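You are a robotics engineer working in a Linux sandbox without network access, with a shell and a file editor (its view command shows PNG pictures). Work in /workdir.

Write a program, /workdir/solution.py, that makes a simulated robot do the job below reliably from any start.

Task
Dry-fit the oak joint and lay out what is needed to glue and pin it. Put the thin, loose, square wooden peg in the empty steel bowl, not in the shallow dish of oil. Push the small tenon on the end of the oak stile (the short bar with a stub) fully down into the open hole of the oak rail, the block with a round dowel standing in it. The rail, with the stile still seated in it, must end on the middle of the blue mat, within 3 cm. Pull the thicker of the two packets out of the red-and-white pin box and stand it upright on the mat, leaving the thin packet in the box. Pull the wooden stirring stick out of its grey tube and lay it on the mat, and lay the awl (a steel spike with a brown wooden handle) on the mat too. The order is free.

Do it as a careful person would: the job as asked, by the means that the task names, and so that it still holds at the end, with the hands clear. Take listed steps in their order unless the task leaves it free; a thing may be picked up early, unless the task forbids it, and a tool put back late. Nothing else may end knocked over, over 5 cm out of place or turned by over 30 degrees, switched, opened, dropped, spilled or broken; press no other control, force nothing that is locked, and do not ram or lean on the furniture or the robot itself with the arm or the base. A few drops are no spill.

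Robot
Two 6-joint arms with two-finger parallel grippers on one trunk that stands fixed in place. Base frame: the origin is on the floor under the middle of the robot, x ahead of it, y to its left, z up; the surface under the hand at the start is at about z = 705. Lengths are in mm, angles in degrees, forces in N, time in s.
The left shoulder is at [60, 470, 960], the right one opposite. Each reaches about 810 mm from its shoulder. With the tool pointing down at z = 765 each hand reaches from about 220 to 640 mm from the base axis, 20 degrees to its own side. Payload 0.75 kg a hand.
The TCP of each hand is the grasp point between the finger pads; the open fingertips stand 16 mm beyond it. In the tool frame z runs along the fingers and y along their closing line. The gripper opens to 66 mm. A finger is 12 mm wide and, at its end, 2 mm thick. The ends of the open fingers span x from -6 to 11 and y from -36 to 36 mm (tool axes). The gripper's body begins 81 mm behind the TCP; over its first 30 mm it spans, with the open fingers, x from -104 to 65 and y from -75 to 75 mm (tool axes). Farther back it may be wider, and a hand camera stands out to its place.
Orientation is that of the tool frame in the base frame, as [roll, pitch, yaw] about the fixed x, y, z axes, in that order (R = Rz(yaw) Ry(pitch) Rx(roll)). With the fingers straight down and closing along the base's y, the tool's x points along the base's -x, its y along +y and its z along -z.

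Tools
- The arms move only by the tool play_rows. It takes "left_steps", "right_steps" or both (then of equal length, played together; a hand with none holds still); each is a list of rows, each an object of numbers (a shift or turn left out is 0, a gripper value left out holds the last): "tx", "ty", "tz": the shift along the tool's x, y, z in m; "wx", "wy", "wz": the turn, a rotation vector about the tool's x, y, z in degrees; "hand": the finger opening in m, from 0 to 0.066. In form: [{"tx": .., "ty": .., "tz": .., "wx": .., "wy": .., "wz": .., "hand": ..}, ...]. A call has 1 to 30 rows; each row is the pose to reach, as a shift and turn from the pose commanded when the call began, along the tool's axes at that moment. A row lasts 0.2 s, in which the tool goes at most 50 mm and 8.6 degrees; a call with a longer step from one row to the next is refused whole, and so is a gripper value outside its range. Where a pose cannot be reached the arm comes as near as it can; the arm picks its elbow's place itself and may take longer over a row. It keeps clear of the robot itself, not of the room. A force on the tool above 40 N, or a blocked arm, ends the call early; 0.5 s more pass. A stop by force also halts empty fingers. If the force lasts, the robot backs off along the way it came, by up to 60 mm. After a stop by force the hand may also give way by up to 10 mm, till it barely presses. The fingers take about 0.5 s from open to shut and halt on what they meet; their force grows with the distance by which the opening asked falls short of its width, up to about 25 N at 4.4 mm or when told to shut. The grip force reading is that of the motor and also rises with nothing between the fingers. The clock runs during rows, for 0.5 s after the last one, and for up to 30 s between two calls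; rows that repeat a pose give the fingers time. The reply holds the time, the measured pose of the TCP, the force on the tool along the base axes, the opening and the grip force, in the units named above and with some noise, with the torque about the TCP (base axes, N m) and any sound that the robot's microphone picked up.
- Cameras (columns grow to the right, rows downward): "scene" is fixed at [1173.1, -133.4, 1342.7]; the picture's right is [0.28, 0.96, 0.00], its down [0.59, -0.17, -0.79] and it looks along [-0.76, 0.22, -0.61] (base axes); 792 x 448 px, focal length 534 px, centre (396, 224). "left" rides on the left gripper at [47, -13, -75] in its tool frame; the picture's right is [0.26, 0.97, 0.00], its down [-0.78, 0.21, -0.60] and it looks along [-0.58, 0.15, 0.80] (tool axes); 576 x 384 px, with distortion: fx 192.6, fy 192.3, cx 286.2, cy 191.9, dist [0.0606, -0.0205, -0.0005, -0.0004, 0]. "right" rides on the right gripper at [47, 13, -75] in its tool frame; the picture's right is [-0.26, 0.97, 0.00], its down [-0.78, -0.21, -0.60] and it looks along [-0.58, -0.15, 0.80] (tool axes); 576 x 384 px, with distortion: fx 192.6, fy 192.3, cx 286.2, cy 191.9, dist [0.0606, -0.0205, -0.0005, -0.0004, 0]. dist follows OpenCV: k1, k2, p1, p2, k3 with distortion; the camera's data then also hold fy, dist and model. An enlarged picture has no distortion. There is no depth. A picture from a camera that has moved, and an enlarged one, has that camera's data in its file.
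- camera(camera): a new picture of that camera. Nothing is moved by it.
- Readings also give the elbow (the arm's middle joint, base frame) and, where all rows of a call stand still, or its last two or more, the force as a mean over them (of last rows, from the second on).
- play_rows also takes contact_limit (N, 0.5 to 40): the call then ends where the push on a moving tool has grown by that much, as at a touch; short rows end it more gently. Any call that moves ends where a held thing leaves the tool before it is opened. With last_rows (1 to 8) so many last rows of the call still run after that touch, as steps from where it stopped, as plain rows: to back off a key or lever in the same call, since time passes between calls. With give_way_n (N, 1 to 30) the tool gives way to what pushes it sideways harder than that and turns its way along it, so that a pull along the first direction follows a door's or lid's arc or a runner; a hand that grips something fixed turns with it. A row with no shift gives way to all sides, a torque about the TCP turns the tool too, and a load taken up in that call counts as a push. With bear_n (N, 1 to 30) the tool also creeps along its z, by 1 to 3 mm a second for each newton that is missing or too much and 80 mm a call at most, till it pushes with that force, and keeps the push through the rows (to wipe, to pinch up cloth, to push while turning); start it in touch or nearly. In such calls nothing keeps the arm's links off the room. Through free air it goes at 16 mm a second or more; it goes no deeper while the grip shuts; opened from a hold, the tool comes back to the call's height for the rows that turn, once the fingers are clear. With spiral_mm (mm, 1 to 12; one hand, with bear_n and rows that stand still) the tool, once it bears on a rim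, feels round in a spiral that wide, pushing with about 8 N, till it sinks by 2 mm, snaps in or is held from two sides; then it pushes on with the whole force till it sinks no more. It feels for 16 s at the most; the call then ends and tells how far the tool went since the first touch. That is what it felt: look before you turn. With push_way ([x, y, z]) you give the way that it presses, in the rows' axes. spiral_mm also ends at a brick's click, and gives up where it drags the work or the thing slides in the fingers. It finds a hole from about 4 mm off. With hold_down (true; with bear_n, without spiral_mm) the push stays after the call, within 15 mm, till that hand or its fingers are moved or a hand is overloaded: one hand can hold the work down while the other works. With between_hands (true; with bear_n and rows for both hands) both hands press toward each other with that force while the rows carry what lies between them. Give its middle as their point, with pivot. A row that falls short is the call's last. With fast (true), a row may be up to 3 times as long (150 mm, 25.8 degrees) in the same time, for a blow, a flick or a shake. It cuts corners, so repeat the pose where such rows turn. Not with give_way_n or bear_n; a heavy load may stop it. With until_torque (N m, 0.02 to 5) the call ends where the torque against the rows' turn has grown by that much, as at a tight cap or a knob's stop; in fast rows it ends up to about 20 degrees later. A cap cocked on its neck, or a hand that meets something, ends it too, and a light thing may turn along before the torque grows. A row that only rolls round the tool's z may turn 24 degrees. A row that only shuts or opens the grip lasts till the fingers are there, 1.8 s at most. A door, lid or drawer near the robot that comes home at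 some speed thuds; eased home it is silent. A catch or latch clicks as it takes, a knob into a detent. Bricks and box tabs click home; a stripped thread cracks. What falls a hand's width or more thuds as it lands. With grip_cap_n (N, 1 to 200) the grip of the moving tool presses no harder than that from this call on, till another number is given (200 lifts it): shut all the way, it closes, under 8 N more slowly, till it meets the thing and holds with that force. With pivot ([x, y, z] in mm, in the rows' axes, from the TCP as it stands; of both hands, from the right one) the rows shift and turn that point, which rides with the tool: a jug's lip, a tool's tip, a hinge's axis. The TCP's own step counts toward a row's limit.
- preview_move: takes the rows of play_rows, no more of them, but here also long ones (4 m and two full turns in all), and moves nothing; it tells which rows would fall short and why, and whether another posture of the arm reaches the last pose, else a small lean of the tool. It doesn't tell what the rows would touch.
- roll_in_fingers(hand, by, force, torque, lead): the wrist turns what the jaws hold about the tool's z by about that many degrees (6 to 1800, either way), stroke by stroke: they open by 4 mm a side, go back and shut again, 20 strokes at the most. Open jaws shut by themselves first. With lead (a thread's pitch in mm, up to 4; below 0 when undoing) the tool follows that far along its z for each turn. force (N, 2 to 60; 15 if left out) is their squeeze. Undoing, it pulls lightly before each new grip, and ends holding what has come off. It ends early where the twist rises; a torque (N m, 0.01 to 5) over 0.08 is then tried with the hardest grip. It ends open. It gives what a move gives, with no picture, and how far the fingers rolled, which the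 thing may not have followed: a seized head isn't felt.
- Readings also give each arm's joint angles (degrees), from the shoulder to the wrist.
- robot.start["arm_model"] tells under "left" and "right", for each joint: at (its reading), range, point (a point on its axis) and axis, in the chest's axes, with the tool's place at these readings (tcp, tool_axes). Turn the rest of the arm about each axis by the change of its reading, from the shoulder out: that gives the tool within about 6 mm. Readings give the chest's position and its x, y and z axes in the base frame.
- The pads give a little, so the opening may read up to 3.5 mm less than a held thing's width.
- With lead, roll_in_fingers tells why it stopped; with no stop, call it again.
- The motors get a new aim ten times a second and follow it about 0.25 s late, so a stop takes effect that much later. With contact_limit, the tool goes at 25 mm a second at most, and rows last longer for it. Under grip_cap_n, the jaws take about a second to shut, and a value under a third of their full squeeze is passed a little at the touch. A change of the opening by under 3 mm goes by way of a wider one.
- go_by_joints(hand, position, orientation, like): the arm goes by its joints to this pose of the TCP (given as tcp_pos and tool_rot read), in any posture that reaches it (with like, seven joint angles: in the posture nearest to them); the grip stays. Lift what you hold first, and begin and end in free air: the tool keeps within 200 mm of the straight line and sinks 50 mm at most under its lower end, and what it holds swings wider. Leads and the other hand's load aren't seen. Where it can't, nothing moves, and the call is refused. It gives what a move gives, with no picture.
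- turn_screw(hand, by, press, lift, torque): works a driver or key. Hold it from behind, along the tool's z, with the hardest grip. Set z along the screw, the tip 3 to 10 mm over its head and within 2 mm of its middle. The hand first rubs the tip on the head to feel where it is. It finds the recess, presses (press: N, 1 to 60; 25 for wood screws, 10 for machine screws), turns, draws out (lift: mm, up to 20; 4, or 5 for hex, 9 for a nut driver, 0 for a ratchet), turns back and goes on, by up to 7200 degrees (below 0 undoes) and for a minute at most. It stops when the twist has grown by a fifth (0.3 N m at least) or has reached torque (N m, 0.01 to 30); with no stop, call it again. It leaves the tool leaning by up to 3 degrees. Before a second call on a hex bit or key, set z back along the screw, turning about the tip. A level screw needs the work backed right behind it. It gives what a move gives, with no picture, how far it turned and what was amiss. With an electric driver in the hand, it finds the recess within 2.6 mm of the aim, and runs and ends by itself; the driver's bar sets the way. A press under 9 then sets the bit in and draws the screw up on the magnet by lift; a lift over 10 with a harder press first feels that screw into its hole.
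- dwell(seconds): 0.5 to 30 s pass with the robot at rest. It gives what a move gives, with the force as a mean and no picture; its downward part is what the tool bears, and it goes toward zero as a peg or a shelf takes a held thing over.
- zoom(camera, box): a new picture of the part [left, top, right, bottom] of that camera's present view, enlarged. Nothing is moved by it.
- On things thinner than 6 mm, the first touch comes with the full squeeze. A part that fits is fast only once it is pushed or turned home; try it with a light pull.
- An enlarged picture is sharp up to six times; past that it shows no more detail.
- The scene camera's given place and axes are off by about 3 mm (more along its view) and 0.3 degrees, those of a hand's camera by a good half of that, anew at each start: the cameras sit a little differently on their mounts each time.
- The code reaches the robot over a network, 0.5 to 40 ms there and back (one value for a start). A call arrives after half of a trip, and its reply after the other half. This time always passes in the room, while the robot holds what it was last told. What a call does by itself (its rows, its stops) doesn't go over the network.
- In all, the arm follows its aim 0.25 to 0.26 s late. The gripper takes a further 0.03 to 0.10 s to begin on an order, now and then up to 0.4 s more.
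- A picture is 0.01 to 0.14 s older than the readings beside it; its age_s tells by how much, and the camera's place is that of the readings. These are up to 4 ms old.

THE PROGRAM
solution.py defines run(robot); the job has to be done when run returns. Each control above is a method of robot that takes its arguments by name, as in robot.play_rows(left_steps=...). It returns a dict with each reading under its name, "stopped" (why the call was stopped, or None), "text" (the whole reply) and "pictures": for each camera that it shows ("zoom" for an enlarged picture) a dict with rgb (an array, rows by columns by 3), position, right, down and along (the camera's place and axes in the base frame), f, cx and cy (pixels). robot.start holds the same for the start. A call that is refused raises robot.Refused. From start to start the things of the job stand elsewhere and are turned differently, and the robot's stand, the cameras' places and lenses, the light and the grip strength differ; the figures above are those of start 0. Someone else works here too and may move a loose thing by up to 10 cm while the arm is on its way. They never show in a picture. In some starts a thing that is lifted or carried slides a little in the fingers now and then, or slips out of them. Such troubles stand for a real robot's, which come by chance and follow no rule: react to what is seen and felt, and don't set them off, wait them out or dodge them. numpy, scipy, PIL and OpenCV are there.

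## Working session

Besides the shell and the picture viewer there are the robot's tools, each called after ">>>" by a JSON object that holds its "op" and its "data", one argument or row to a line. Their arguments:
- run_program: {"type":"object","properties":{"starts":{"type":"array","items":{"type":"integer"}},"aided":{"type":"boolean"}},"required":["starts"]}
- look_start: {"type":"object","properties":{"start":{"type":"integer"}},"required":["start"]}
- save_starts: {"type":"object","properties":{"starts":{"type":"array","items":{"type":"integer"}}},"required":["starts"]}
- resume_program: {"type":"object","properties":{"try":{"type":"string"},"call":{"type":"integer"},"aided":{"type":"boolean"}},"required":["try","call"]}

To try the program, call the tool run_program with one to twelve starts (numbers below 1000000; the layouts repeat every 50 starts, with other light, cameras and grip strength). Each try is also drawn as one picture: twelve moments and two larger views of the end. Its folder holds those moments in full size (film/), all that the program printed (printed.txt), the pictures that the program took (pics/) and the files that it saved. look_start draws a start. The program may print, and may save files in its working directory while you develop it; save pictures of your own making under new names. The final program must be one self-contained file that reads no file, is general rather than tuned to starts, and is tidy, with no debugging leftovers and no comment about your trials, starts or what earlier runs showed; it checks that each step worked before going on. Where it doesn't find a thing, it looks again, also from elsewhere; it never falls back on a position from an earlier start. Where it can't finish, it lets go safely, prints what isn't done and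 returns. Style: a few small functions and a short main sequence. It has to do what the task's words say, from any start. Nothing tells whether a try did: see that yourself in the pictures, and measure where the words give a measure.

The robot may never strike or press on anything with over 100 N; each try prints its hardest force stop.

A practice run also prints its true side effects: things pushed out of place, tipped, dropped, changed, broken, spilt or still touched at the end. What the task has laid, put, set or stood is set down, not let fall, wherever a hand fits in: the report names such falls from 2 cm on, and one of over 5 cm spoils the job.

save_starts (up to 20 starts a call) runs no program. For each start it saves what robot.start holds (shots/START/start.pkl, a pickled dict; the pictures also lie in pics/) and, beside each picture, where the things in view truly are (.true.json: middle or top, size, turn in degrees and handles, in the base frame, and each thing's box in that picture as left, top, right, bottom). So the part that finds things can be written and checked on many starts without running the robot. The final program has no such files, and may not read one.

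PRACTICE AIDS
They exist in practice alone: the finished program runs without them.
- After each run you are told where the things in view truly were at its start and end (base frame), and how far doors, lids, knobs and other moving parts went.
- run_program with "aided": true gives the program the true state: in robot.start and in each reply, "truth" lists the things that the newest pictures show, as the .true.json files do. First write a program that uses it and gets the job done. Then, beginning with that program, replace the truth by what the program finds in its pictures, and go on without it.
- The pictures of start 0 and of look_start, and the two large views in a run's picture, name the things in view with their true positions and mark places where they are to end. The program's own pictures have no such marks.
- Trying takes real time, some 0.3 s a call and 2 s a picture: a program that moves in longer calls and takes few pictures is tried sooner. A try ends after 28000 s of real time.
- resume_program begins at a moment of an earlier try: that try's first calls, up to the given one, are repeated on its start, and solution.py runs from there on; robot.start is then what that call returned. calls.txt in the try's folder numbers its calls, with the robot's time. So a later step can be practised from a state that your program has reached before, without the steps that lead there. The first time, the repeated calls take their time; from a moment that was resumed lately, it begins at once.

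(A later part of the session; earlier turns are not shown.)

```bash
cd /workdir; cat src/s1*.py src/s2*.py
```

```text
"""Dry-fit the oak joint and lay out the pin packet, the stirring stick and the awl.

The things are found by matching their shapes to the camera pictures. One Kalman filter
holds their poses together with the errors of the arms and cameras, so that every look
also calibrates the robot. Grips, set-down places and paths are chosen by reach and
clearance. Lengths are in mm, angles in degrees, poses are 4 x 4 matrices in the base frame.
"""
from contextlib import suppress
from functools import lru_cache
from itertools import product

import cv2
import numpy as np
from numpy.linalg import inv, norm
from scipy.spatial import ConvexHull, cKDTree
from scipy.spatial.transform import Rotation

TABLE = 705.0
SIDES = ("left", "right")


class Setback(Exception):
    """A step did not work out; the thing has to be looked for and tried again."""


# ---------------------------------------------------------------- poses

def shift(x=0.0, y=0.0, z=0.0):
    offset = np.stack(np.broadcast_arrays(x, y, z), -1)
    pose = np.tile(np.eye(4), offset.shape[:-1] + (1, 1))
    pose[..., :3, 3] = offset
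    return pose


def turn(axis, angle):
    i, j = {"x": (1, 2), "y": (2, 0), "z": (0, 1)}[axis]
    angle = np.radians(angle)
    pose = np.tile(np.eye(4), np.shape(angle) + (1, 1))
    pose[..., i, i] = pose[..., j, j] = np.cos(angle)
    pose[..., j, i], pose[..., i, j] = np.sin(angle), -np.sin(angle)
    return pose


def twist(six):
    """The pose given by a shift and a rotation vector."""
    six = np.asarray(six, float)
    pose = shift(*np.moveaxis(six[..., :3], -1, 0))
    pose[..., :3, :3] = Rotation.from_rotvec(six[..., 3:], degrees=True).as_matrix()
    return pose


def between(a, b):
    """The shift and rotation vector, in the axes of pose a, that lead to pose b."""
    step = inv(a) @ b
    spin = Rotation.from_matrix(step[..., :3, :3]).as_rotvec(degrees=True)
    return np.concatenate([step[..., :3, 3], spin], -1)


def apply(pose, points):
    return points @ np.swapaxes(pose[..., :3, :3], -1, -2) + pose[..., None, :3, 3]


def chain(*groups):
    """All products of one pose out of each group."""
    poses = np.eye(4)[None]
    for group in groups:
        poses = (poses[:, None] @ np.reshape(group, (1, -1, 4, 4))).reshape(-1, 4, 4)
    return poses


def span(low, high, step):
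    return np.arange(low, high + step / 2, step)


def grid(xs, ys, zs=0.0):
    return shift(*np.meshgrid(xs, ys, zs)).reshape(-1, 4, 4)


def heading(pose):
    return np.degrees(np.arctan2(pose[..., 1, 0], pose[..., 0, 0]))


# ---------------------------------------------------------------- shapes

def block(length, width, height, at=(0, 0, 0)):
    signs = np.array([[x, y, z] for x in (-1, 1) for y in (-1, 1) for z in (-1, 1)])
    return signs * [length, width, height] / 2 + at


def lathe(profile, axis="z", at=(0, 0, 0), sides=24):
    """The corners of a round body; the profile lists (place on the axis, radius)."""
    angles = np.arange(sides) * 2 * np.pi / sides
    points = np.array([[r * np.cos(a), r * np.sin(a), h] for h, r in profile for a in angles])
    return (points if axis == "z" else points[:, [2, 0, 1]]) + at


class Shape:
    """A union of convex parts, with points along its edges and on its skin."""

    def __init__(self, *parts, spacing=4.0, open_top=False):
        self.open_top, self.corners, self.planes = open_top, np.vstack(parts), []
        self.centre = (self.corners.min(0) + self.corners.max(0)) / 2
        self.radius = norm(self.corners - self.centre, axis=1).max()
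        edges, skin, rng = [], [], np.random.default_rng(0)
        for points in parts:
            hull = ConvexHull(points)
            self.planes.append(np.unique(hull.equations.round(4), axis=0))
            for i, (face, normal) in enumerate(zip(points[hull.simplices], hull.equations[:, :3])):
                area = norm(np.cross(face[1] - face[0], face[2] - face[0])) / 2
                if not (open_top and abs(normal[2]) > 0.99 and face[0, 2] > 0):
                    skin.append(rng.dirichlet([1, 1, 1], int(area / spacing ** 2 + rng.random())) @ face)
                for k, j in enumerate(hull.neighbors[i]):
                    (a, b), other = np.delete(face, k, 0), hull.equations[j, :3]
                    count = round(norm(b - a) / spacing)
                    if j > i and normal @ other < 0.9999:
                        edges += [np.r_[a + (b - a) * (n + 0.5) / count, (b - a) / norm(b - a), normal, other]
                                  for n in range(count)]
        self.edge, self.along, *self.normals = np.split(np.array(edges), 4, axis=1)
        self.skin = rng.permutation(np.vstack(skin))
        self.points = np.vstack([self.corners, self.edge, self.skin])

    def outline(self, eyes):
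        """For each eye (in the shape's axes), which edge points lie on a contour or a sharp edge."""
        one, two = (eyes @ n.T > (self.edge * n).sum(1) for n in self.normals)
        return (one != two) | (one & ((self.normals[0] * self.normals[1]).sum(1) < 0.5))

    def hit(self, eye, rays):
        """How many ray lengths from the eye each ray meets the shape, or infinity."""
        found = np.full(len(rays), np.inf)
        aside = norm(np.cross(self.centre - eye, rays), axis=1) / norm(rays, axis=1)
        near = np.flatnonzero(aside < self.radius)
        for planes in self.planes:
            rate = rays[near] @ planes[:, :3].T
            reach = -(planes[:, :3] @ eye + planes[:, 3] + 0.2) / np.where(rate == 0, 1e-9, rate)
            entries = np.where(rate < 0, reach, -np.inf)
            first, last = entries.max(1), np.where(rate < 0, np.inf, reach).min(1)
            meets = (first > 0) & (first < last)
            if self.open_top:
                first = np.where(planes[entries.argmax(1), 2] > 0.99, last, first)
            found[near] = np.minimum(found[near], np.where(meets, first, np.inf))
        return found

    def distance(self, points):
        """The least distance of the points from the shape, negative inside, at most 30."""
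        box = (points > self.corners.min(0) - 30) & (points < self.corners.max(0) + 30)
        points = points[box.all(1)]
        return min((points @ p[:, :3].T + p[:, 3]).max(1).min(initial=30) for p in self.planes)


SHAPES = {
    "mat": Shape(block(320, 200, 4), spacing=10),
    "rail": Shape(block(150, 60, 40), block(12, 12, 0.02, (-40, 0, 20)),
                  lathe([(20, 5), (66, 5)], at=(40, 0, 0), sides=10), spacing=3),
    "stile": Shape(block(90, 40, 30, (-12.5, 0, 0)), block(25, 10, 10, (45, 0, 0)), spacing=3),
    "bowl": Shape(lathe([(-23, 25), (-13, 43), (0, 52.5), (23, 60)], sides=36), spacing=5, open_top=True),
    "box": Shape(block(130, 85, 75), block(124, 79, 0.02, (0, 0, 37.5)), open_top=True),
    "thin packet": Shape(block(70, 20, 108)),
    "packet": Shape(block(90, 44, 86)),
    "tube": Shape(lathe([(-55, 24), (55, 24)]), lathe([(54.98, 21), (55, 21)]), open_top=True),
    "stick": Shape(block(200, 16, 6)),
    "awl": Shape(lathe([(-65, 7.4), (-53, 18.8), (-25.5, 16.8), (0, 7.5)], "x"),
                 lathe([(0, 7.5), (10, 7.5)], "x"), lathe([(10, 2.5), (65, 2.5)], "x", sides=8), spacing=3),
    "peg": Shape(block(60, 10, 10), spacing=2),
}
BEAM, BEAM_POSE = Shape(block(120, 1200, 40), spacing=12), shift(110, 0, 813)
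LINK = Shape(block(340, 70, 70, (150, 0, 0)), spacing=50)
FINGER_EDGE = np.array([[14.1, 51.1, -15], [9.1, 32.8, 15.8], [-0.9, 32.6, 15.8], [-11.6, 35.4, -15]])
BALANCE = {"peg": 0, "rail": 0, "stile": -12, "packet": 0, "stick": 0, "awl": -35}
MORTISE = shift(-40, 0, 20)
TENON_LENGTH, TENON_TIP = 25.0, 57.5
SEATS = chain(MORTISE, turn("z", span(0, 270, 90)), shift(z=TENON_TIP - TENON_LENGTH), turn("y", 90))


@lru_cache(maxsize=None)
def hand_shape(gap, stroke=0):
    """The gripper in the tool's axes, with the fingers that far apart and the room they sweep in a stroke."""
    sections = [(17, -3, 11, 2), (-45, -26, 28, 28), (-68, -24, 24, 28)]
    fingers = [np.array([[x, side * (gap / 2 + y), z] for z, left, right, thick in sections
                         for x in (left, right) for y in (-stroke / 2, thick)]) for side in (-1, 1)]
    return Shape(*fingers, block(66, 150, 36, (0, 0, -84)), block(44, 44, 26, (50, 0, -77)),
                 block(76, 46, 50, (-68, 0, -104)), block(70, 70, 130, (0, 0, -165)), spacing=50)


def resting(name):
    """The ways in which a thing can lie, as poses over the point of the surface beneath it."""
    rolls = {"peg": span(0, 270, 90), "stile": span(0, 270, 90), "stick": span(0, 180, 180),
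             "awl": np.array([0, -15, 15, -30, 30, -45, 45, -60, 60])}.get(name, np.zeros(1))
    poses = turn("y", 4 if name == "awl" else 0) @ turn("x", rolls)
    return shift(z=-apply(poses, SHAPES[name].corners)[..., 2].min(1)) @ poses


# ---------------------------------------------------------------- arm kinematics

UPPER_ARM, FOREARM, HAND_LENGTH, ELBOW_OFFSET = 305.9, 300.0, 199.7, 11.31
JOINT_LOW = np.array([-170, -95, 24, -168, 10, -168])
JOINT_HIGH = np.array([170, 68.5, 170, 168, 120, 168])
JOINT_STOP = np.array([174, 69.9, 177, 174, 125, 174])


def shoulder(side):
    return np.array([60, 470 if side == "left" else -470, 960])


def links(side, joints):
    """The poses of the upper arm, the forearm and the tool."""
    q, sign = np.moveaxis(joints, -1, 0), -1 if side == "left" else 1
    upper = shift(*shoulder(side)) @ turn("z", sign * q[0]) @ turn("y", q[1] + ELBOW_OFFSET - 90)
    fore = upper @ shift(UPPER_ARM) @ turn("y", q[2] - ELBOW_OFFSET)
    wrist = fore @ shift(FOREARM) @ turn("x", sign * q[3]) @ turn("y", q[4]) @ turn("x", sign * q[5])
    return upper, fore, wrist @ shift(HAND_LENGTH) @ turn("y", 90)


def forward(side, joints):
    return links(side, joints)[2]


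def backward(side, poses):
    """The joint angles, elbow up and wrist bent forward, that give the tool poses."""
    sign = -1 if side == "left" else 1
    x, y, z = np.moveaxis(poses[..., :3, 3] - HAND_LENGTH * poses[..., :3, 2] - shoulder(side), -1, 0)
    far, swing = np.sqrt(x * x + y * y + z * z), np.degrees(np.arctan2(y, x))

    def corner(a, b, opposite):
        return np.degrees(np.arccos(np.clip((a * a + b * b - opposite ** 2) / (2 * a * b), -1, 1)))

    bend = 180 - corner(UPPER_ARM, FOREARM, far)
    dip = np.degrees(np.arctan2(-z, np.hypot(x, y))) - corner(UPPER_ARM, far, FOREARM)
    m = turn("y", -dip - bend) @ turn("z", -swing) @ poses @ turn("y", -90)
    wrist = np.degrees([np.arctan2(m[..., 1, 0], -m[..., 2, 0]), np.arccos(np.clip(m[..., 0, 0], -1, 1)),
                        np.arctan2(m[..., 0, 1], m[..., 0, 2])])
    return np.stack([sign * swing, dip + 90 - ELBOW_OFFSET, bend + ELBOW_OFFSET,
                     sign * wrist[0], wrist[1], sign * wrist[2]], -1)


def leeway(joints):
    """The degrees left to the nearest joint limit, negative beyond it."""
    return np.minimum(joints - JOINT_LOW, JOINT_HIGH - joints).min(-1)


def tool_pose(point, yaw=0.0, lean=0.0):
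    """Fingers down, their tips swung out by lean toward the direction yaw."""
    return shift(*point) @ turn("z", yaw) @ turn("y", 180 - lean)


# ---------------------------------------------------------------- pictures

# Colours as ranges of (lightness, red against blue, magenta against green), in logarithms
# and relative to the bench top, which takes out the light and the camera's colour cast.
PALE_WOOD_TINT = 0.23, -0.06
BENCH = [(-0.35, -0.07, -0.04), (0.25, 0.09, 0.04)]
BLUE = [(-1.2, -0.85, -0.05), (-0.1, -0.35, 0.15)]
OAK = [(-1.3, 0.2, -0.17), (0.2, 0.65, -0.02)]
PALE = [(-0.3, -0.06, -0.16), (0.4, 0.21, -0.04)]
SHADED_PALE = [(-0.9, -0.04, -0.16), (-0.3, 0.45, -0.04)]
STEEL = [(-1.2, -0.42, 0.01), (0.6, -0.15, 0.13)]
GREY = [(-1.2, -0.26, -0.03), (-0.12, 0.03, 0.07)]
BROWN = [(-1.5, -0.06, 0.0), (-0.25, 0.24, 0.1)]
WHITE = [(-0.5, -0.35, 0.01), (0.6, -0.1, 0.13)]
RED = [(-1.4, -0.1, 0.14), (0.3, 1.6, 1.3)]
COLOURS = {"mat": [BLUE], "rail": [OAK], "stile": [OAK], "bowl": [STEEL, GREY], "box": [GREY, WHITE, RED],
           "packet": [GREY, WHITE, RED], "thin packet": [GREY, WHITE, RED], "tube": [GREY],
           "stick": [PALE, SHADED_PALE], "awl": [BROWN], "peg": [PALE, SHADED_PALE], "bench": [BENCH]}


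class View:
    """One picture without distortion, and the pose of its camera."""

    def __init__(self, camera, picture, benches):
        self.camera, self.masks, rgb = camera, {}, picture["rgb"]
        self.focal = np.array([picture["f"], picture.get("fy", picture["f"])])
        self.middle = np.array([picture["cx"], picture["cy"]]) - 0.5
        self.size = np.array(rgb.shape[1::-1])
        self.valid = np.ones(rgb.shape[:2], np.uint8)
        if "dist" in picture:
            lens = np.vstack([np.c_[np.diag(self.focal), self.middle], [0, 0, 1]]), np.array(picture["dist"], float)
            rgb, self.valid = cv2.undistort(rgb, *lens), cv2.undistort(self.valid, *lens)
        self.valid = cv2.erode(self.valid, np.ones((9, 9)), borderValue=0) > 0
        self.given = shift(*picture["position"])
        axes = np.c_[picture["right"], picture["down"], picture["along"]]
        self.given[:3, :3] = Rotation.from_matrix(axes).as_matrix()
        self.pose, self.bodies = self.given, []
        smooth = cv2.GaussianBlur(rgb.astype(np.float32), (0, 0), 0.8)
        self.lab = cv2.cvtColor(smooth / 255, cv2.COLOR_RGB2Lab) * np.float32([1, 1.5, 1.5])
        self.tone = np.log(smooth + 8) @ np.float32([[1 / 3, 1, 1], [1 / 3, 0, -2], [1 / 3, -1, 1]])
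        self.burnt = smooth.max(-1) > 250
        if camera not in benches:
            benches[camera] = self.bench_tone()
        self.tone -= benches[camera]

    def bench_tone(self):
        """The colour of the bench top; an overexposed picture doesn't tell its tint."""
        pixels, inside = self.pixels(grid(span(280, 720, 12), span(-400, 450, 12), TABLE)[:, :3, 3])
        inside &= self.tone[pixels][:, 0] > np.median(self.tone[pixels][inside, 0])
        tone = np.median(self.tone[pixels][inside], axis=0)
        return np.r_[tone[0], PALE_WOOD_TINT] if self.burnt[pixels][inside].mean() > 0.6 else tone

    def project(self, points):
        """The picture coordinates and the depth of points of the room."""
        local = (points - self.pose[:3, 3]) @ self.pose[:3, :3]
        depth = np.maximum(local[..., 2], 1)
        return local[..., :2] / depth[..., None] * self.focal + self.middle, depth

    def index(self, spots):
        spots = np.clip(spots + 0.5, 0, self.size - 1).astype(int)
        return spots[..., 1], spots[..., 0]

    def sample(self, spots):
        return cv2.remap(self.lab, np.float32(spots), None, cv2.INTER_LINEAR, borderMode=cv2.BORDER_REPLICATE)

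    def pixels(self, points, cover=None):
        """Where the points fall, and whether they are in the picture and not behind the cover."""
        spots, depth = self.project(points)
        rows, columns = self.index(spots)
        seen = self.valid[rows, columns]
        if cover is not None:
            seen &= depth < cover[rows // 3, columns // 3] + 3
        return (rows, columns), seen

    def first_hit(self, bodies, rays):
        """How far along the rays from the camera the first of the (shape, pose) bodies lies."""
        return np.min([shape.hit(apply(inv(pose), self.pose[None, :3, 3])[0], rays @ pose[:3, :3])
                       for shape, pose in bodies], axis=0)

    def cover(self, bodies):
        """A coarse depth picture of the bodies and the robot."""
        spots = np.stack(np.meshgrid(*(np.arange(1, n + 2, 3) for n in self.size)), -1)
        rays = np.c_[(spots.reshape(-1, 2) - self.middle) / self.focal, np.ones(spots[..., 0].size)]
        depths = self.first_hit(bodies + self.bodies, rays @ self.pose[:3, :3].T)
        return cv2.erode(np.minimum(depths, 1e4).reshape(spots.shape[:2]), np.ones((3, 3)))

    def colour(self, name):
        """For each pixel, how well it suits the thing's colours, from 0 to 1; a burnt-out one may be any light colour."""
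        if name not in self.masks:
            off = [(np.maximum(low - self.tone, self.tone - high) / [0.15, 0.05, 0.025]).max(-1)
                   for low, high in np.float32(COLOURS[name])]
            light = any(high[0] > 0 for _, high in COLOURS[name])
            self.masks[name] = np.clip(1 - np.min(off, axis=0), 0.6 * light * self.burnt, 1)
        return self.masks[name]

    def across(self, points, along):
        """The picture coordinates of edge points, the unit vectors across the edge, and the depth."""
        spots, depth = self.project(points)
        tangent = self.project(points + along)[0] - spots
        return spots, tangent[:, ::-1] * [1, -1] / (norm(tangent, axis=1, keepdims=True) + 1e-9), depth

    def colour_evidence(self, name, poses, cover, count=40):
        """Per pose: the share of the skin that shows the right colour, and the share in sight."""
        pixels, seen = self.pixels(apply(poses, SHAPES[name].skin[:count]), cover)
        return np.array([(self.colour(name)[pixels] * seen).mean(1), seen.mean(1)])

    def edge_evidence(self, name, poses, cover, slack):
        """Per pose: the share of the outline with an edge within slack, and the share in sight."""
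        shape, eyes = SHAPES[name], apply(inv(poses), self.pose[None, :3, 3])[:, 0]
        every = 1 if slack < 3 else 3
        which, point = np.nonzero(shape.outline(eyes)[:, ::every])
        point, axes = point * every, poses[which, :3, :3]
        points = np.einsum("nij,nj->ni", axes, shape.edge[point]) + poses[which, :3, 3]
        spots, across, depth = self.across(points, np.einsum("nij,nj->ni", axes, shape.along[point]))
        reach = across * np.maximum(slack * self.focal[0] / depth, 1.3)[:, None]
        step_across, step_along = (norm(self.lab[self.index(spots + r)] - self.lab[self.index(spots - r)], axis=1)
                                   for r in (reach, reach[:, ::-1] * [1, -1]))
        seen = self.pixels(points, cover)[1]
        strength = np.tanh(np.maximum(step_across - step_along, 0) / 8) * seen
        sums = [np.bincount(which, w, len(poses)) for w in (strength, seen, None)]
        return np.array(sums[:2]) / np.maximum(sums[2], 1)

    def edge_offsets(self, name, pose, bodies, reach):
        """For the visible outline: pixels to the nearest edge, their slope by the pose, and a weight."""
        shape, eye = SHAPES[name], self.pose[:3, 3]
        keep = shape.outline(apply(inv(pose), eye[None]))[0]
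        points, along = apply(pose, shape.edge[keep]), shape.along[keep] @ pose[:3, :3].T
        keep = self.pixels(points)[1] & (self.first_hit(bodies + self.bodies, points - eye) > 0.995)
        if keep.sum() < 5:
            return np.zeros(0), np.zeros((0, 6)), np.zeros(0)
        points = points[keep]
        spots, across, depth = self.across(points, along[keep])
        steps = span(-reach - 1.5, reach + 1.5, 0.5)
        lines = spots[:, None] + across[:, None] * steps[:, None]
        colours = sum(self.sample(lines + k * across[:, None, ::-1] * [1, -1]) for k in (-1.5, 0, 1.5)) / 3
        change = norm(colours[:, 4:] - colours[:, :-4], axis=2)
        before, here, after, steps = change[:, :-2], change[:, 1:-1], change[:, 2:], steps[3:-3]
        merit = (here >= after) * (here > before) * np.tanh(here / 12) * np.exp(-(steps / reach) ** 2)
        best = np.arange(len(points)), merit.argmax(1)
        offsets = steps[best[1]] + (before - after)[best] / np.minimum(before + after - 2 * here, -1e-6)[best] / 4
        slope = np.stack([((self.project(points + 0.01 * axis)[0] - spots) * across).sum(1) * 100
                          for axis in pose[:3, :3].T], 1)
        slope = np.c_[slope, np.radians(np.cross(apply(inv(pose), points), slope))]
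        return offsets, slope, np.tanh(here[best] / 8) ** 2 * (merit[best] > 0)


def support(name, poses, views, covers, slack):
    """How well the views bear out each pose of a thing, from 0 to 1, and how much they show."""
    colour = sum(v.colour_evidence(name, poses, c) for v, c in zip(views, covers))
    edges = sum(v.edge_evidence(name, poses, c, slack) for v, c in zip(views, covers))
    return np.sqrt(colour[0] / (colour[1] + 0.03)) * edges[0] / (edges[1] + 0.1), edges[1]


def climb(merit, start, spread, rounds=((1, 4), (0.6, 2.5), (0.3, 1.5), (0.12, 1)), count=150, freedoms=6):
    """Random search round a pose, ever closer, for the best merit(poses, slack)."""
    rng = np.random.default_rng(0)
    for scale, slack in rounds:
        poses = np.concatenate([start[None], spread(start, rng.normal(size=(count, freedoms)) * scale)])
        merits = merit(poses, slack)
        start = poses[merits.argmax()]
    return merits.max(), start


def mount_error(view, mount):
    """How far a hand camera sits from its given place, told by the outline of the open fingers."""
    corners = apply(inv(mount), np.vstack([FINGER_EDGE, FINGER_EDGE * [1, -1, 1]])).reshape(2, -1, 3)
    sides = np.diff(corners, axis=1)
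    points = (corners[:, :-1] + np.linspace(0.15, 0.85, 10)[:, None, None, None] * sides).reshape(-1, 3)
    view.pose = np.eye(4)
    across = view.across(points, np.tile(sides.reshape(-1, 3), (10, 1)) / 20)[1]

    def merit(offsets, slack):
        spots = view.project(points - offsets[:, None])[0]
        one, two = (view.sample(spots + side * slack * across)[..., 0] for side in (-1, 1))
        return np.tanh(abs(one - two) / 30).mean(1)

    return climb(merit, np.zeros(3), lambda offset, noise: offset + 2 * noise, count=500, freedoms=3)[1]


def scatter(error, axes=np.eye(4)):
    """A spread for climb that shifts and turns a pose about its middle, where its error allows."""
    def spread(pose, noise):
        centre = axes.copy()
        centre[:3, 3] = pose[:3, 3]
        return centre @ twist(noise * error * (np.array(error) > 0.5)) @ inv(centre) @ pose
    return spread


def best_pose(name, poses, views, covers, spread):
    """The pose near one of the given ones that the views support best, with its support."""
    def merit(candidates, slack):
        score, shown = support(name, candidates, views, covers, slack)
        return score * np.minimum(shown / 0.4, 1)

    def tint(candidates):
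        right, seen = sum(view.colour_evidence(name, candidates, cover, 16) for view, cover in zip(views, covers))
        return np.minimum(right / (seen + 0.02), 0.75) * (seen > 0.15)

    def best_first(candidates, rate, count):
        rates = np.concatenate([rate(part) for part in np.array_split(candidates, len(candidates) // 3000 + 1)])
        return candidates[np.argsort(-rates, kind="stable")[:count]]

    poses = best_first(np.random.default_rng(0).permutation(poses), tint, 12000)
    poses, results = best_first(poses, lambda part: merit(part, 4), 2000), []
    while len(poses) and len(results) < 6:
        results.append(climb(merit, poses[0], spread))
        poses = poses[norm(between(poses[0], poses) * [1, 1, 1, 0.5, 0.5, 0.5], axis=1) > 12]
    return max(results, key=lambda result: result[0])
```

```bash
cd /workdir; cat src/s3*.py
```

```text
# ---------------------------------------------------------------- what is known

# Standard deviations of the errors that the filter estimates.
SCENE_ERROR = [2.5, 2.5, 4, 0.25, 0.25, 0.25]
JOINT_ERROR = [0.9, 0.8, 1.2, 2.5, 2.0, 2.8]
SAG_ERROR = [0.4, 0.4, 0.4]
STAND_ERROR = [2.5, 2.5, 1.5]
MOUNT_ERROR = [0.2, 0.2, 0.5, 0.12, 0.12, 0.12]
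PLAY_ERROR = np.array([0.9, 0.9, 0.9, 0.25, 0.25, 0.25])
ARM_ERROR = np.r_[JOINT_ERROR, SAG_ERROR, STAND_ERROR, MOUNT_ERROR, PLAY_ERROR]
JOINT, SAG, STAND, MOUNT, PLAY = slice(0, 6), slice(6, 9), slice(9, 12), slice(12, 18), slice(18, 24)
FRESH_DOUBT = np.r_[[0.4] * 9, [4] * 3, [0] * 6, 1.5 * PLAY_ERROR]
ON_SURFACE = [3, 3, 0.3, 0.2, 0.2, 3]
LEANING = [2.5, 2.5, 1.5, 2.5, 2.5, 6]
AGAINST_RIM = [0.6, 0.6, 0.3, 1.5, 1.5, 1.5]
IN_MORTISE = [0.6, 0.6, 1.5, 1, 1, 4]
IN_FINGERS = [3, 0.5, 3, 1, 4, 1]
TUMBLED = [4, 4, 4, 6, 6, 6]
MOST_SLANT = {"rail": (45, 30), "packet": (45, 30), "stile": (90, 90), "stick": (90, 90), "awl": (90, 0)}
SURE, FOUND, STILL_THERE, GONE, WELL_SHOWN = 0.62, 0.5, 0.36, 0.24, 0.3
BENCH_POINTS = grid(span(200, 700, 8), span(-420, 300, 8), TABLE)[:, :3, 3]
MOST_ZOOM = {"scene": 6, "left": 2, "right": 2}
CAMERA_SEATS = {"left": (47.15, -12.47, -75.4), "right": (47.15, 12.47, -75.4)}


class World:
    """The poses of the things and the errors of the arms and cameras, with their covariance."""

    def __init__(self, robot):
        self.robot, self.benches, self.things, self.mounts, self.offsets = robot, {}, {}, {}, {}
        self.tool, self.joints, self.gap, self.latest = {}, {}, {}, []
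        self.stowed, self.landmarks = {"packet", "thin packet", "stick"}, set()
        errors = {"scene": SCENE_ERROR, **dict.fromkeys(SIDES, ARM_ERROR), **dict.fromkeys(SHAPES, ON_SURFACE)}
        ends = np.cumsum([len(e) for e in errors.values()])
        self.slots = {name: np.arange(end - len(e), end) for (name, e), end in zip(errors.items(), ends)}
        self.state, self.covariance = np.zeros(ends[-1]), np.diag(np.concatenate(list(errors.values())) ** 2)
        self.bare = np.zeros(len(BENCH_POINTS), bool)
        self.read(robot.start)
        self.first = {camera: View(camera, picture, self.benches) for camera, picture in robot.start["pictures"].items()}
        for side in SIDES:
            self.mounts[side] = inv(self.tool[side]) @ self.first[side].given
            self.mounts[side][:3, 3] = CAMERA_SEATS[side]
            self.offsets[side] = self.tool[side] @ self.mounts[side] @ inv(self.first[side].given)
            self.state[self.slots[side][MOUNT][:3]] = mount_error(self.first[side], self.mounts[side])

    def read(self, reply):
        """Take over the arms' readings from a reply."""
        for side in SIDES:
            tool = shift(*reply[side + "_tcp_pos"])
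            tool[:3, :3] = Rotation.from_euler("xyz", reply[side + "_tool_rot"], degrees=True).as_matrix()
            self.gap[side] = reply[side + "_finger_gap"]
            self.note_tool(side, tool)

    def note_tool(self, side, tool):
        """Take over a reading of the tool's pose; what is known of the hand's play fades as it moves."""
        keep = np.exp(-norm(between(self.tool.get(side, tool), tool) * [1, 1, 1, 4, 4, 4]) / 150)
        self.tool[side], self.joints[side] = tool, backward(side, tool)
        slot = self.slots[side][PLAY]
        self.state[slot] *= keep
        self.covariance[slot] *= keep
        self.covariance[:, slot] *= keep
        self.covariance[slot, slot] += PLAY_ERROR ** 2 * (1 - keep ** 2)

    def joint_error(self, side, joints, state):
        """By how much the joints stand beyond their readings: an offset each, and the sag."""
        error = state[..., self.slots[side]]
        dips = np.radians(np.cumsum(joints[..., [1, 2, 4]], -1) - [80, 90, 90])
        return error[..., JOINT] + (error[..., SAG] * np.cos(dips)) @ np.eye(6)[[1, 2, 4]]

    def hand_at(self, side, joints, state=None):
        """The true pose of a hand whose joints read so."""
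        state = self.state if state is None else state
        error = state[..., self.slots[side]]
        hand = forward(side, joints + self.joint_error(side, joints, state)) @ twist(error[..., PLAY])
        hand[..., :3, 3] += error[..., STAND]
        return hand

    def readings_for(self, side, poses):
        """What the joints have to read for the hand to be truly at the poses."""
        error = self.state[self.slots[side]]
        joints = backward(side, shift(*-error[STAND]) @ poses @ inv(twist(error[PLAY])))
        return joints - self.joint_error(side, joints, self.state)

    def pose(self, name, state=None):
        """The pose of a hand or a thing, for one state of the filter or many."""
        state = self.state if state is None else state
        if name in SIDES:
            return self.hand_at(name, self.joints[name], state)
        self.expect(name)
        carrier, pose, _ = self.things[name]
        centre = shift(*pose[:3, 3])
        pose = centre @ twist(state[..., self.slots[name]]) @ inv(centre) @ pose
        return pose if carrier is None else self.pose(carrier, state) @ pose

    def camera_pose(self, view, state):
        error = state[..., self.slots[view.camera]]
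        if view.camera == "scene":
            return view.given @ twist(error)
        return self.pose(view.camera, state) @ self.mounts[view.camera] @ twist(error[..., MOUNT])

    def carrier(self, name):
        """The hand or the other thing that a thing rides with, if any."""
        return self.things[name][0] if name in self.things else None

    def holder(self, name):
        """The hand that carries a thing, or the thing beneath it, if any."""
        carrier = self.carrier(name)
        return self.holder(carrier) if carrier in SHAPES else carrier

    def riders(self, carrier):
        return [name for name in self.things if self.carrier(name) == carrier]

    def held(self, side):
        return next(iter(self.riders(side)), None)

    def expect(self, *names):
        for name in names:
            if name not in self.things:
                raise Setback(f"the {name} isn't to be seen")

    def missing(self):
        return [name for name in SHAPES if name not in self.things]

    def put(self, name, pose, error=ON_SURFACE, carrier=None):
        """Believe a thing to be at the pose, riding with a hand or another thing if one is given."""
        slot = self.slots[name]
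        self.things[name] = carrier, pose if carrier is None else inv(self.pose(carrier)) @ pose, error
        self.state[slot] = self.covariance[slot] = self.covariance[:, slot] = 0
        self.covariance[slot, slot] = np.square(error)
        self.landmarks.discard(name)
        if carrier in SIDES:
            self.stowed.discard(name)

    def forget(self, name):
        self.things.pop(name, None)
        for rider in self.riders(name):
            self.forget(rider)

    def bodies(self, *without):
        return [(SHAPES[name], self.pose(name)) for name in self.things if name not in without]

    def arm_bodies(self, side):
        upper, fore, _ = links(side, self.joints[side])
        return [(LINK, upper), (LINK, fore), (hand_shape(round(self.gap[side])), self.pose(side))]

    def surroundings(self, *names):
        """The corners of a box round the things, with some room to spare."""
        points = np.vstack([apply(self.pose(name), SHAPES[name].corners) for name in names])
        return block(*np.ptp(points, axis=0) + 30, (points.min(0) + points.max(0)) / 2)

    def height(self, points):
        """The height of the bench or the mat under the points."""
        if "mat" not in self.things:
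            return np.full(points.shape[:-1], TABLE)
        return TABLE + 4.0 * (abs(apply(inv(self.pose("mat")), points)[..., :2]) < [160, 100]).all(-1)

    # -------- learning from pictures

    def look(self, *shots):
        """Take pictures in quick succession, as the arms creep, and learn from them.

        Each shot is a camera and the points round which its picture is enlarged, or None.
        """
        boxes = [(camera, None if points is None else self.zoom_box(camera, points)) for camera, points in shots]
        replies = [self.robot.zoom(camera=camera, box=box) if box else self.robot.camera(camera=camera)
                   for camera, box in boxes]
        views = [View(camera, *reply["pictures"].values(), self.benches) for (camera, _), reply in zip(shots, replies)]
        for view in views:
            if view.camera in SIDES:
                self.note_tool(view.camera, self.offsets[view.camera] @ view.given @ inv(self.mounts[view.camera]))
        self.latest = views
        for view in sorted(views, key=lambda view: view.camera in SIDES):
            self.learn(view)
        return views

    def zoom_box(self, camera, points):
        """The part of a camera's view round the points; None if they aren't in it."""
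        view = self.first[camera]
        view.pose = self.camera_pose(view, self.state)
        spots = view.project(points)[0]
        low, high = np.clip(spots.min(0), 0, view.size), np.clip(spots.max(0), 0, view.size)
        half = view.size / 2 * np.clip(((high - low) / view.size).max(), 1 / MOST_ZOOM[camera], 1)
        middle = np.clip((low + high) / 2, half, view.size - half)
        return [int(v) for v in np.r_[middle - half, middle + half]] if (high > low).all() else None

    def aim(self, view):
        view.pose = self.camera_pose(view, self.state)
        if view in self.latest:
            view.bodies = self.arm_bodies("left") + self.arm_bodies("right") + [(BEAM, BEAM_POSE)]

    def learn(self, view):
        """Correct the filter by the things that a new picture shows in their places."""
        prior = self.state.copy()
        fit = self.appraise(view)
        if view.camera in SIDES and fit < SURE:
            fit = self.align(view, 0 * FRESH_DOUBT, fit)
            if fit < FOUND:
                self.align(view, FRESH_DOUBT, max(fit + 0.15, FOUND))
        self.refine([view], [name for name in self.things if view.support[name][0] > STILL_THERE], prior)
        for name, (score, shown) in view.support.items():
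            if view.camera == "scene" and shown > WELL_SHOWN:
                (self.landmarks.add if score > FOUND else self.landmarks.discard)(name)
        pixels, seen = view.pixels(BENCH_POINTS, view.cover(self.bodies()))
        self.bare |= seen & (view.colour("bench")[pixels] > 0.55)

    def check(self, name, views):
        """How well the views bear out a thing's pose, and how much of it they show."""
        pose, breadth = self.pose(name), np.median(np.ptp(SHAPES[name].corners, axis=0))
        views = [view for view in views if breadth * view.focal[0] > 9 * norm((pose - view.pose)[:3, 3])]
        if not views:
            return 0, 0
        score, shown = support(name, pose[None], views, [view.cover(self.bodies(name)) for view in views], 2.5)
        return score[0] * (shown[0] + 0.1) / max(shown[0], 0.1), shown[0]

    def appraise(self, view):
        """Check each thing against a view; tell how well the landmarks in it fit, on the whole."""
        self.aim(view)
        view.support = {name: self.check(name, [view]) for name in self.things}
        view.landmarks = [name for name, (_, shown) in view.support.items()
                          if name in self.landmarks and shown > 0.2 and not self.holder(name)]
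        weights = [view.support[name][1] * SHAPES[name].radius for name in view.landmarks]
        return np.average([SURE] + [view.support[name][0] for name in view.landmarks], weights=[5] + weights)

    def align(self, view, doubt, enough):
        """Search for the hand camera's pose, with that much more doubt in the arm; keep it if it fits well enough."""
        slot, before = self.slots[view.camera], self.state
        root = np.linalg.cholesky(self.covariance[np.ix_(slot, slot)] + np.diag(doubt ** 2))
        cover = view.cover(self.bodies(*(name for name in self.things if not self.holder(name))))

        def spread(state, noise):
            states = np.tile(state, (len(noise), 1))
            states[:, slot] += noise @ root.T
            return states

        def merit(states, slack):
            moves = view.pose @ inv(self.camera_pose(view, states))
            return sum(np.prod(support(name, moves @ self.pose(name), [view], [cover], slack), 0) * SHAPES[name].radius
                       for name in view.landmarks)

        self.state = climb(merit, before, spread, ((1.2, 12), (0.6, 7), (0.35, 4), (0.2, 3), (0.1, 2)), 400, len(slot))[1]
        fit = self.appraise(view)
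        if fit > enough:
            self.covariance[slot, slot] += doubt ** 2
            return fit
        self.state = before
        return self.appraise(view)

    def refine(self, views, names, prior):
        """Fit the outlines of the things to the views: an iterated, outlier-proof filter step."""
        views = [view for view in views if view.camera == "scene" or view in self.latest]
        if not names or not views:
            self.state = prior
            return
        unit = np.eye(len(self.state))
        for name in names:
            carrier, _, error = self.things[name]
            self.covariance[self.slots[name], self.slots[name]] += np.square(error) * (0.05 if carrier in SIDES else 0.005)
        for reach in (9, 6, 4, 3, 2, 2):
            parts, probes = [], self.state + np.vstack([0 * self.state, 0.01 * unit])
            for view in views:
                self.aim(view)
                camera, bodies = inv(self.camera_pose(view, probes)), self.bodies()
                for name in names:
                    offsets, slope, weight = view.edge_offsets(name, self.pose(name), bodies, reach)
                    seen = camera @ self.pose(name, probes)
                    parts.append((offsets, slope @ between(seen[0], seen[1:]).T * 100, weight))
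            offsets, slope, weight = (np.concatenate(p) for p in zip(*parts))
            step = 0 * self.state
            for scale in reach / np.arange(1, 5):
                weighted = slope.T * weight / (1 + ((offsets - slope @ step) / scale) ** 2) / 5
                system = unit + self.covariance @ weighted @ slope
                step = np.linalg.solve(system, self.covariance @ weighted @ offsets + prior - self.state)
            self.state = self.state + step
        covariance = np.linalg.solve(system, self.covariance)
        self.covariance = (covariance + covariance.T) / 2
        for view in views:
            self.aim(view)

    # -------- finding things

    def lying(self, name, views):
        """The poses in which a thing may lie on a free part of the bench, where its colour shows."""
        rest = resting(name)[:2 if name == "stile" else 1]
        spots = grid(span(190, 820, 6), span(-450, 480, 6), TABLE)
        spots[:, 2, 3] = self.height(spots[:, :3, 3])
        middles = spots[:, :3, 3] + [0, 0, rest[0, 2, 3]]
        probes = grid((-60, 60), (-60, 60))[:, None, :3, 3] if name == "mat" else np.zeros((1, 1, 3))
        fits, seen = sum(np.array([view.colour(name)[pixels] * seen, seen]).sum(1)
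                         for view in views for pixels, seen in [view.pixels(middles + probes)])
        fits /= seen + 0.01
        for shape, pose in self.bodies("mat", name) if name != "mat" else []:
            fits *= (abs(apply(inv(pose), middles) - shape.centre) > np.ptp(shape.corners, axis=0) / 2).any(1)
        full_turn = {"bowl": 0, "tube": 0, "rail": 350, "stile": 350, "awl": 350}.get(name, 175)
        yaws = turn("z", span(0, full_turn, 5 if name in ("mat", "stick") else 10))
        return chain(spots[np.argsort(-fits)[:np.clip((fits > 0.25).sum(), 1, 4000)]], yaws, rest)

    def nested(self, name):
        """The poses in which a thing may sit on or in another one, their error, and that other thing."""
        def within(length, width, height, yaws):
            return chain(grid(span(-length, length, 3), span(-width, width, 3), height), turn("z", yaws))

        nests = []
        if name == "peg":
            nests = [(within(72, 27, 25, span(0, 170, 10)), ON_SURFACE, "rail"),
                     (within(15, 15, -11, span(0, 170, 10)), LEANING, "bowl")]
        elif name in ("packet", "thin packet"):
            length, width, height = SHAPES[name].corners.max(0)
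            nests = [(within(62 - length, 39.5 - width, height - 33.5, span(-10, 10, 5)), ON_SURFACE, "box")]
        elif name == "stile":
            nests = [(chain(shift(z=span(0, 21, 3)), SEATS), IN_MORTISE, "rail")]
        elif name == "stick":
            leans = span(3, 15, 1)
            leaning = shift(16, 0, 55) @ turn("y", leans) @ shift(z=100 - 106 / np.cos(np.radians(leans)))
            nests = [(chain(turn("z", span(0, 357, 3)), leaning, turn("y", 90)), AGAINST_RIM, "tube")]
        return [(self.pose(carrier) @ poses, error, carrier) for poses, error, carrier in nests if carrier in self.things]

    def tumbled(self, name, views, covers):
        """The poses, at any slant, in which a thing may have fallen on or into another one."""
        spots = grid(span(200, 720, 8), span(-420, 420, 8), TABLE + span(12, 124, 8))
        right, seen = sum(np.array([view.colour(name)[pixels] * seen, seen]) for view, cover in zip(views, covers)
                          for pixels, seen in [view.pixels(spots[:, :3, 3], cover)])
        pitch, roll = MOST_SLANT[name]
        slants = chain(turn("z", span(0, 345, 15)), turn("y", span(-pitch, pitch, 15)), turn("x", span(-roll, roll, 30)))
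        return chain(spots[np.argsort(-right / (seen + 1))[:150]], slants, shift(-BALANCE[name]))

    def find(self, name, views, enough=FOUND, any_slant=False):
        """Search the views for a thing; tell whether it was found."""
        covers = [view.cover(self.bodies("mat", name)) for view in views]
        finds = []
        for poses, error, carrier in self.nested(name):
            score, pose = best_pose(name, poses, views, covers, scatter(error))
            finds.append((score + 0.15 * (name in self.stowed), pose, error, carrier))
        if max([find[0] for find in finds], default=0) < SURE:
            taken = [np.where(cover < 1e4, 0, cover) for cover in covers]
            score, pose = best_pose(name, self.lying(name, views), views, taken, scatter(ON_SURFACE))
            finds.append((score - 0.05 * bool(finds), pose, ON_SURFACE, None))
        if any_slant and name in MOST_SLANT:
            score, pose = best_pose(name, self.tumbled(name, views, covers), views, covers, scatter(TUMBLED))
            finds.append((score - 0.05, pose, TUMBLED, None))
        score, *whereabouts = max(finds, key=lambda find: find[0])
        if score > enough:
            self.put(name, *whereabouts)
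            self.landmarks.add(name)
            self.refine(views, [name], self.state)
        return score > enough

    def nearby(self, name):
        """The poses round its believed one that a thing could have on what it stands on."""
        pose, carrier = self.pose(name), self.carrier(name)
        nests = [poses for poses, _, base in self.nested(name) if base == carrier]
        if nests:
            return nests[0]
        middle, offsets = shift(*pose[:3, 3]), span(-42, 42, 6)
        return chain(middle, grid(offsets, offsets), turn("z", span(0, 350, 10)), inv(middle) @ pose)

    def track(self, name, views):
        """Search closely for a thing that has slid in the fingers, or isn't quite where it was believed to be."""
        covers = [view.cover(self.bodies(name)) for view in views]
        pose, (carrier, _, error), corners = self.pose(name), self.things[name], SHAPES[name].corners
        before, in_sight = support(name, pose[None], views, covers, 1.5)

        def slid(poses):
            return norm(apply(poses - pose, corners), axis=-1).max(-1)

        def merit(poses, slack):
            score, shown = support(name, poses, views, covers, slack)
            return score * np.minimum(1.1 * shown / (in_sight + 1e-9), 1) - 0.004 * np.minimum(slid(poses), 20)

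        spread = scatter(error, self.pose(carrier) if carrier else np.eye(4))
        moves = [climb(merit, pose, spread, ((4, 7), (2, 5), (1, 3.5), (0.5, 2), (0.2, 1.5)), 300)[1]]
        if not self.holder(name):
            moves.append(best_pose(name, self.nearby(name), views, covers, spread)[1])
        scores = merit(np.array(moves), 1.5)
        moved = moves[scores.argmax()]
        if slid(moved) > 2.5 and scores.max() > max(before[0] + 0.06, STILL_THERE):
            self.put(name, moved, error, carrier)
            self.refine(views, [name], self.state)

    def check_ends(self, views):
        """The rail's outline is much the same end for end: turn it round if the other end has the dark hole."""
        if "rail" not in self.things or self.holder("rail") or self.carrier("stile") == "rail":
            return
        turned, lighter = self.pose("rail") @ turn("z", [0, 180]), []
        spots = apply(turned @ MORTISE, grid((-3, 0, 3), (-3, 0, 3))[:, :3, 3])
        for view in (view for view in views if self.check("rail", [view])[0] > STILL_THERE):
            pixels, seen = view.pixels(spots, view.cover(self.bodies("rail")))
            if seen.all():
                lighter.append(view.tone[pixels][..., 0].mean(1) @ [1, -1])
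        if lighter and np.mean(lighter) > 0.15:
            riders = [(name, self.pose(name)) for name in self.riders("rail")]
            self.put("rail", turned[1])
            for name, pose in riders:
                self.put(name, pose, carrier="rail")

    def review(self, views, names=()):
        """Check the named things closely and the others in passing; search anew for those in doubt."""
        self.check_ends(views)
        for name in (name for name in SHAPES if name in self.things):
            score, shown = self.check(name, [view for view in views if name in names or view.camera == "scene"])
            if shown > WELL_SHOWN and score < SURE if name in names else shown > 0.5 and score < STILL_THERE:
                self.track(name, views)
                score = self.check(name, views)[0]
                if score < STILL_THERE and not self.holder(name) and not self.find(name, views):
                    if score < GONE or name in names:
                        self.forget(name)
```

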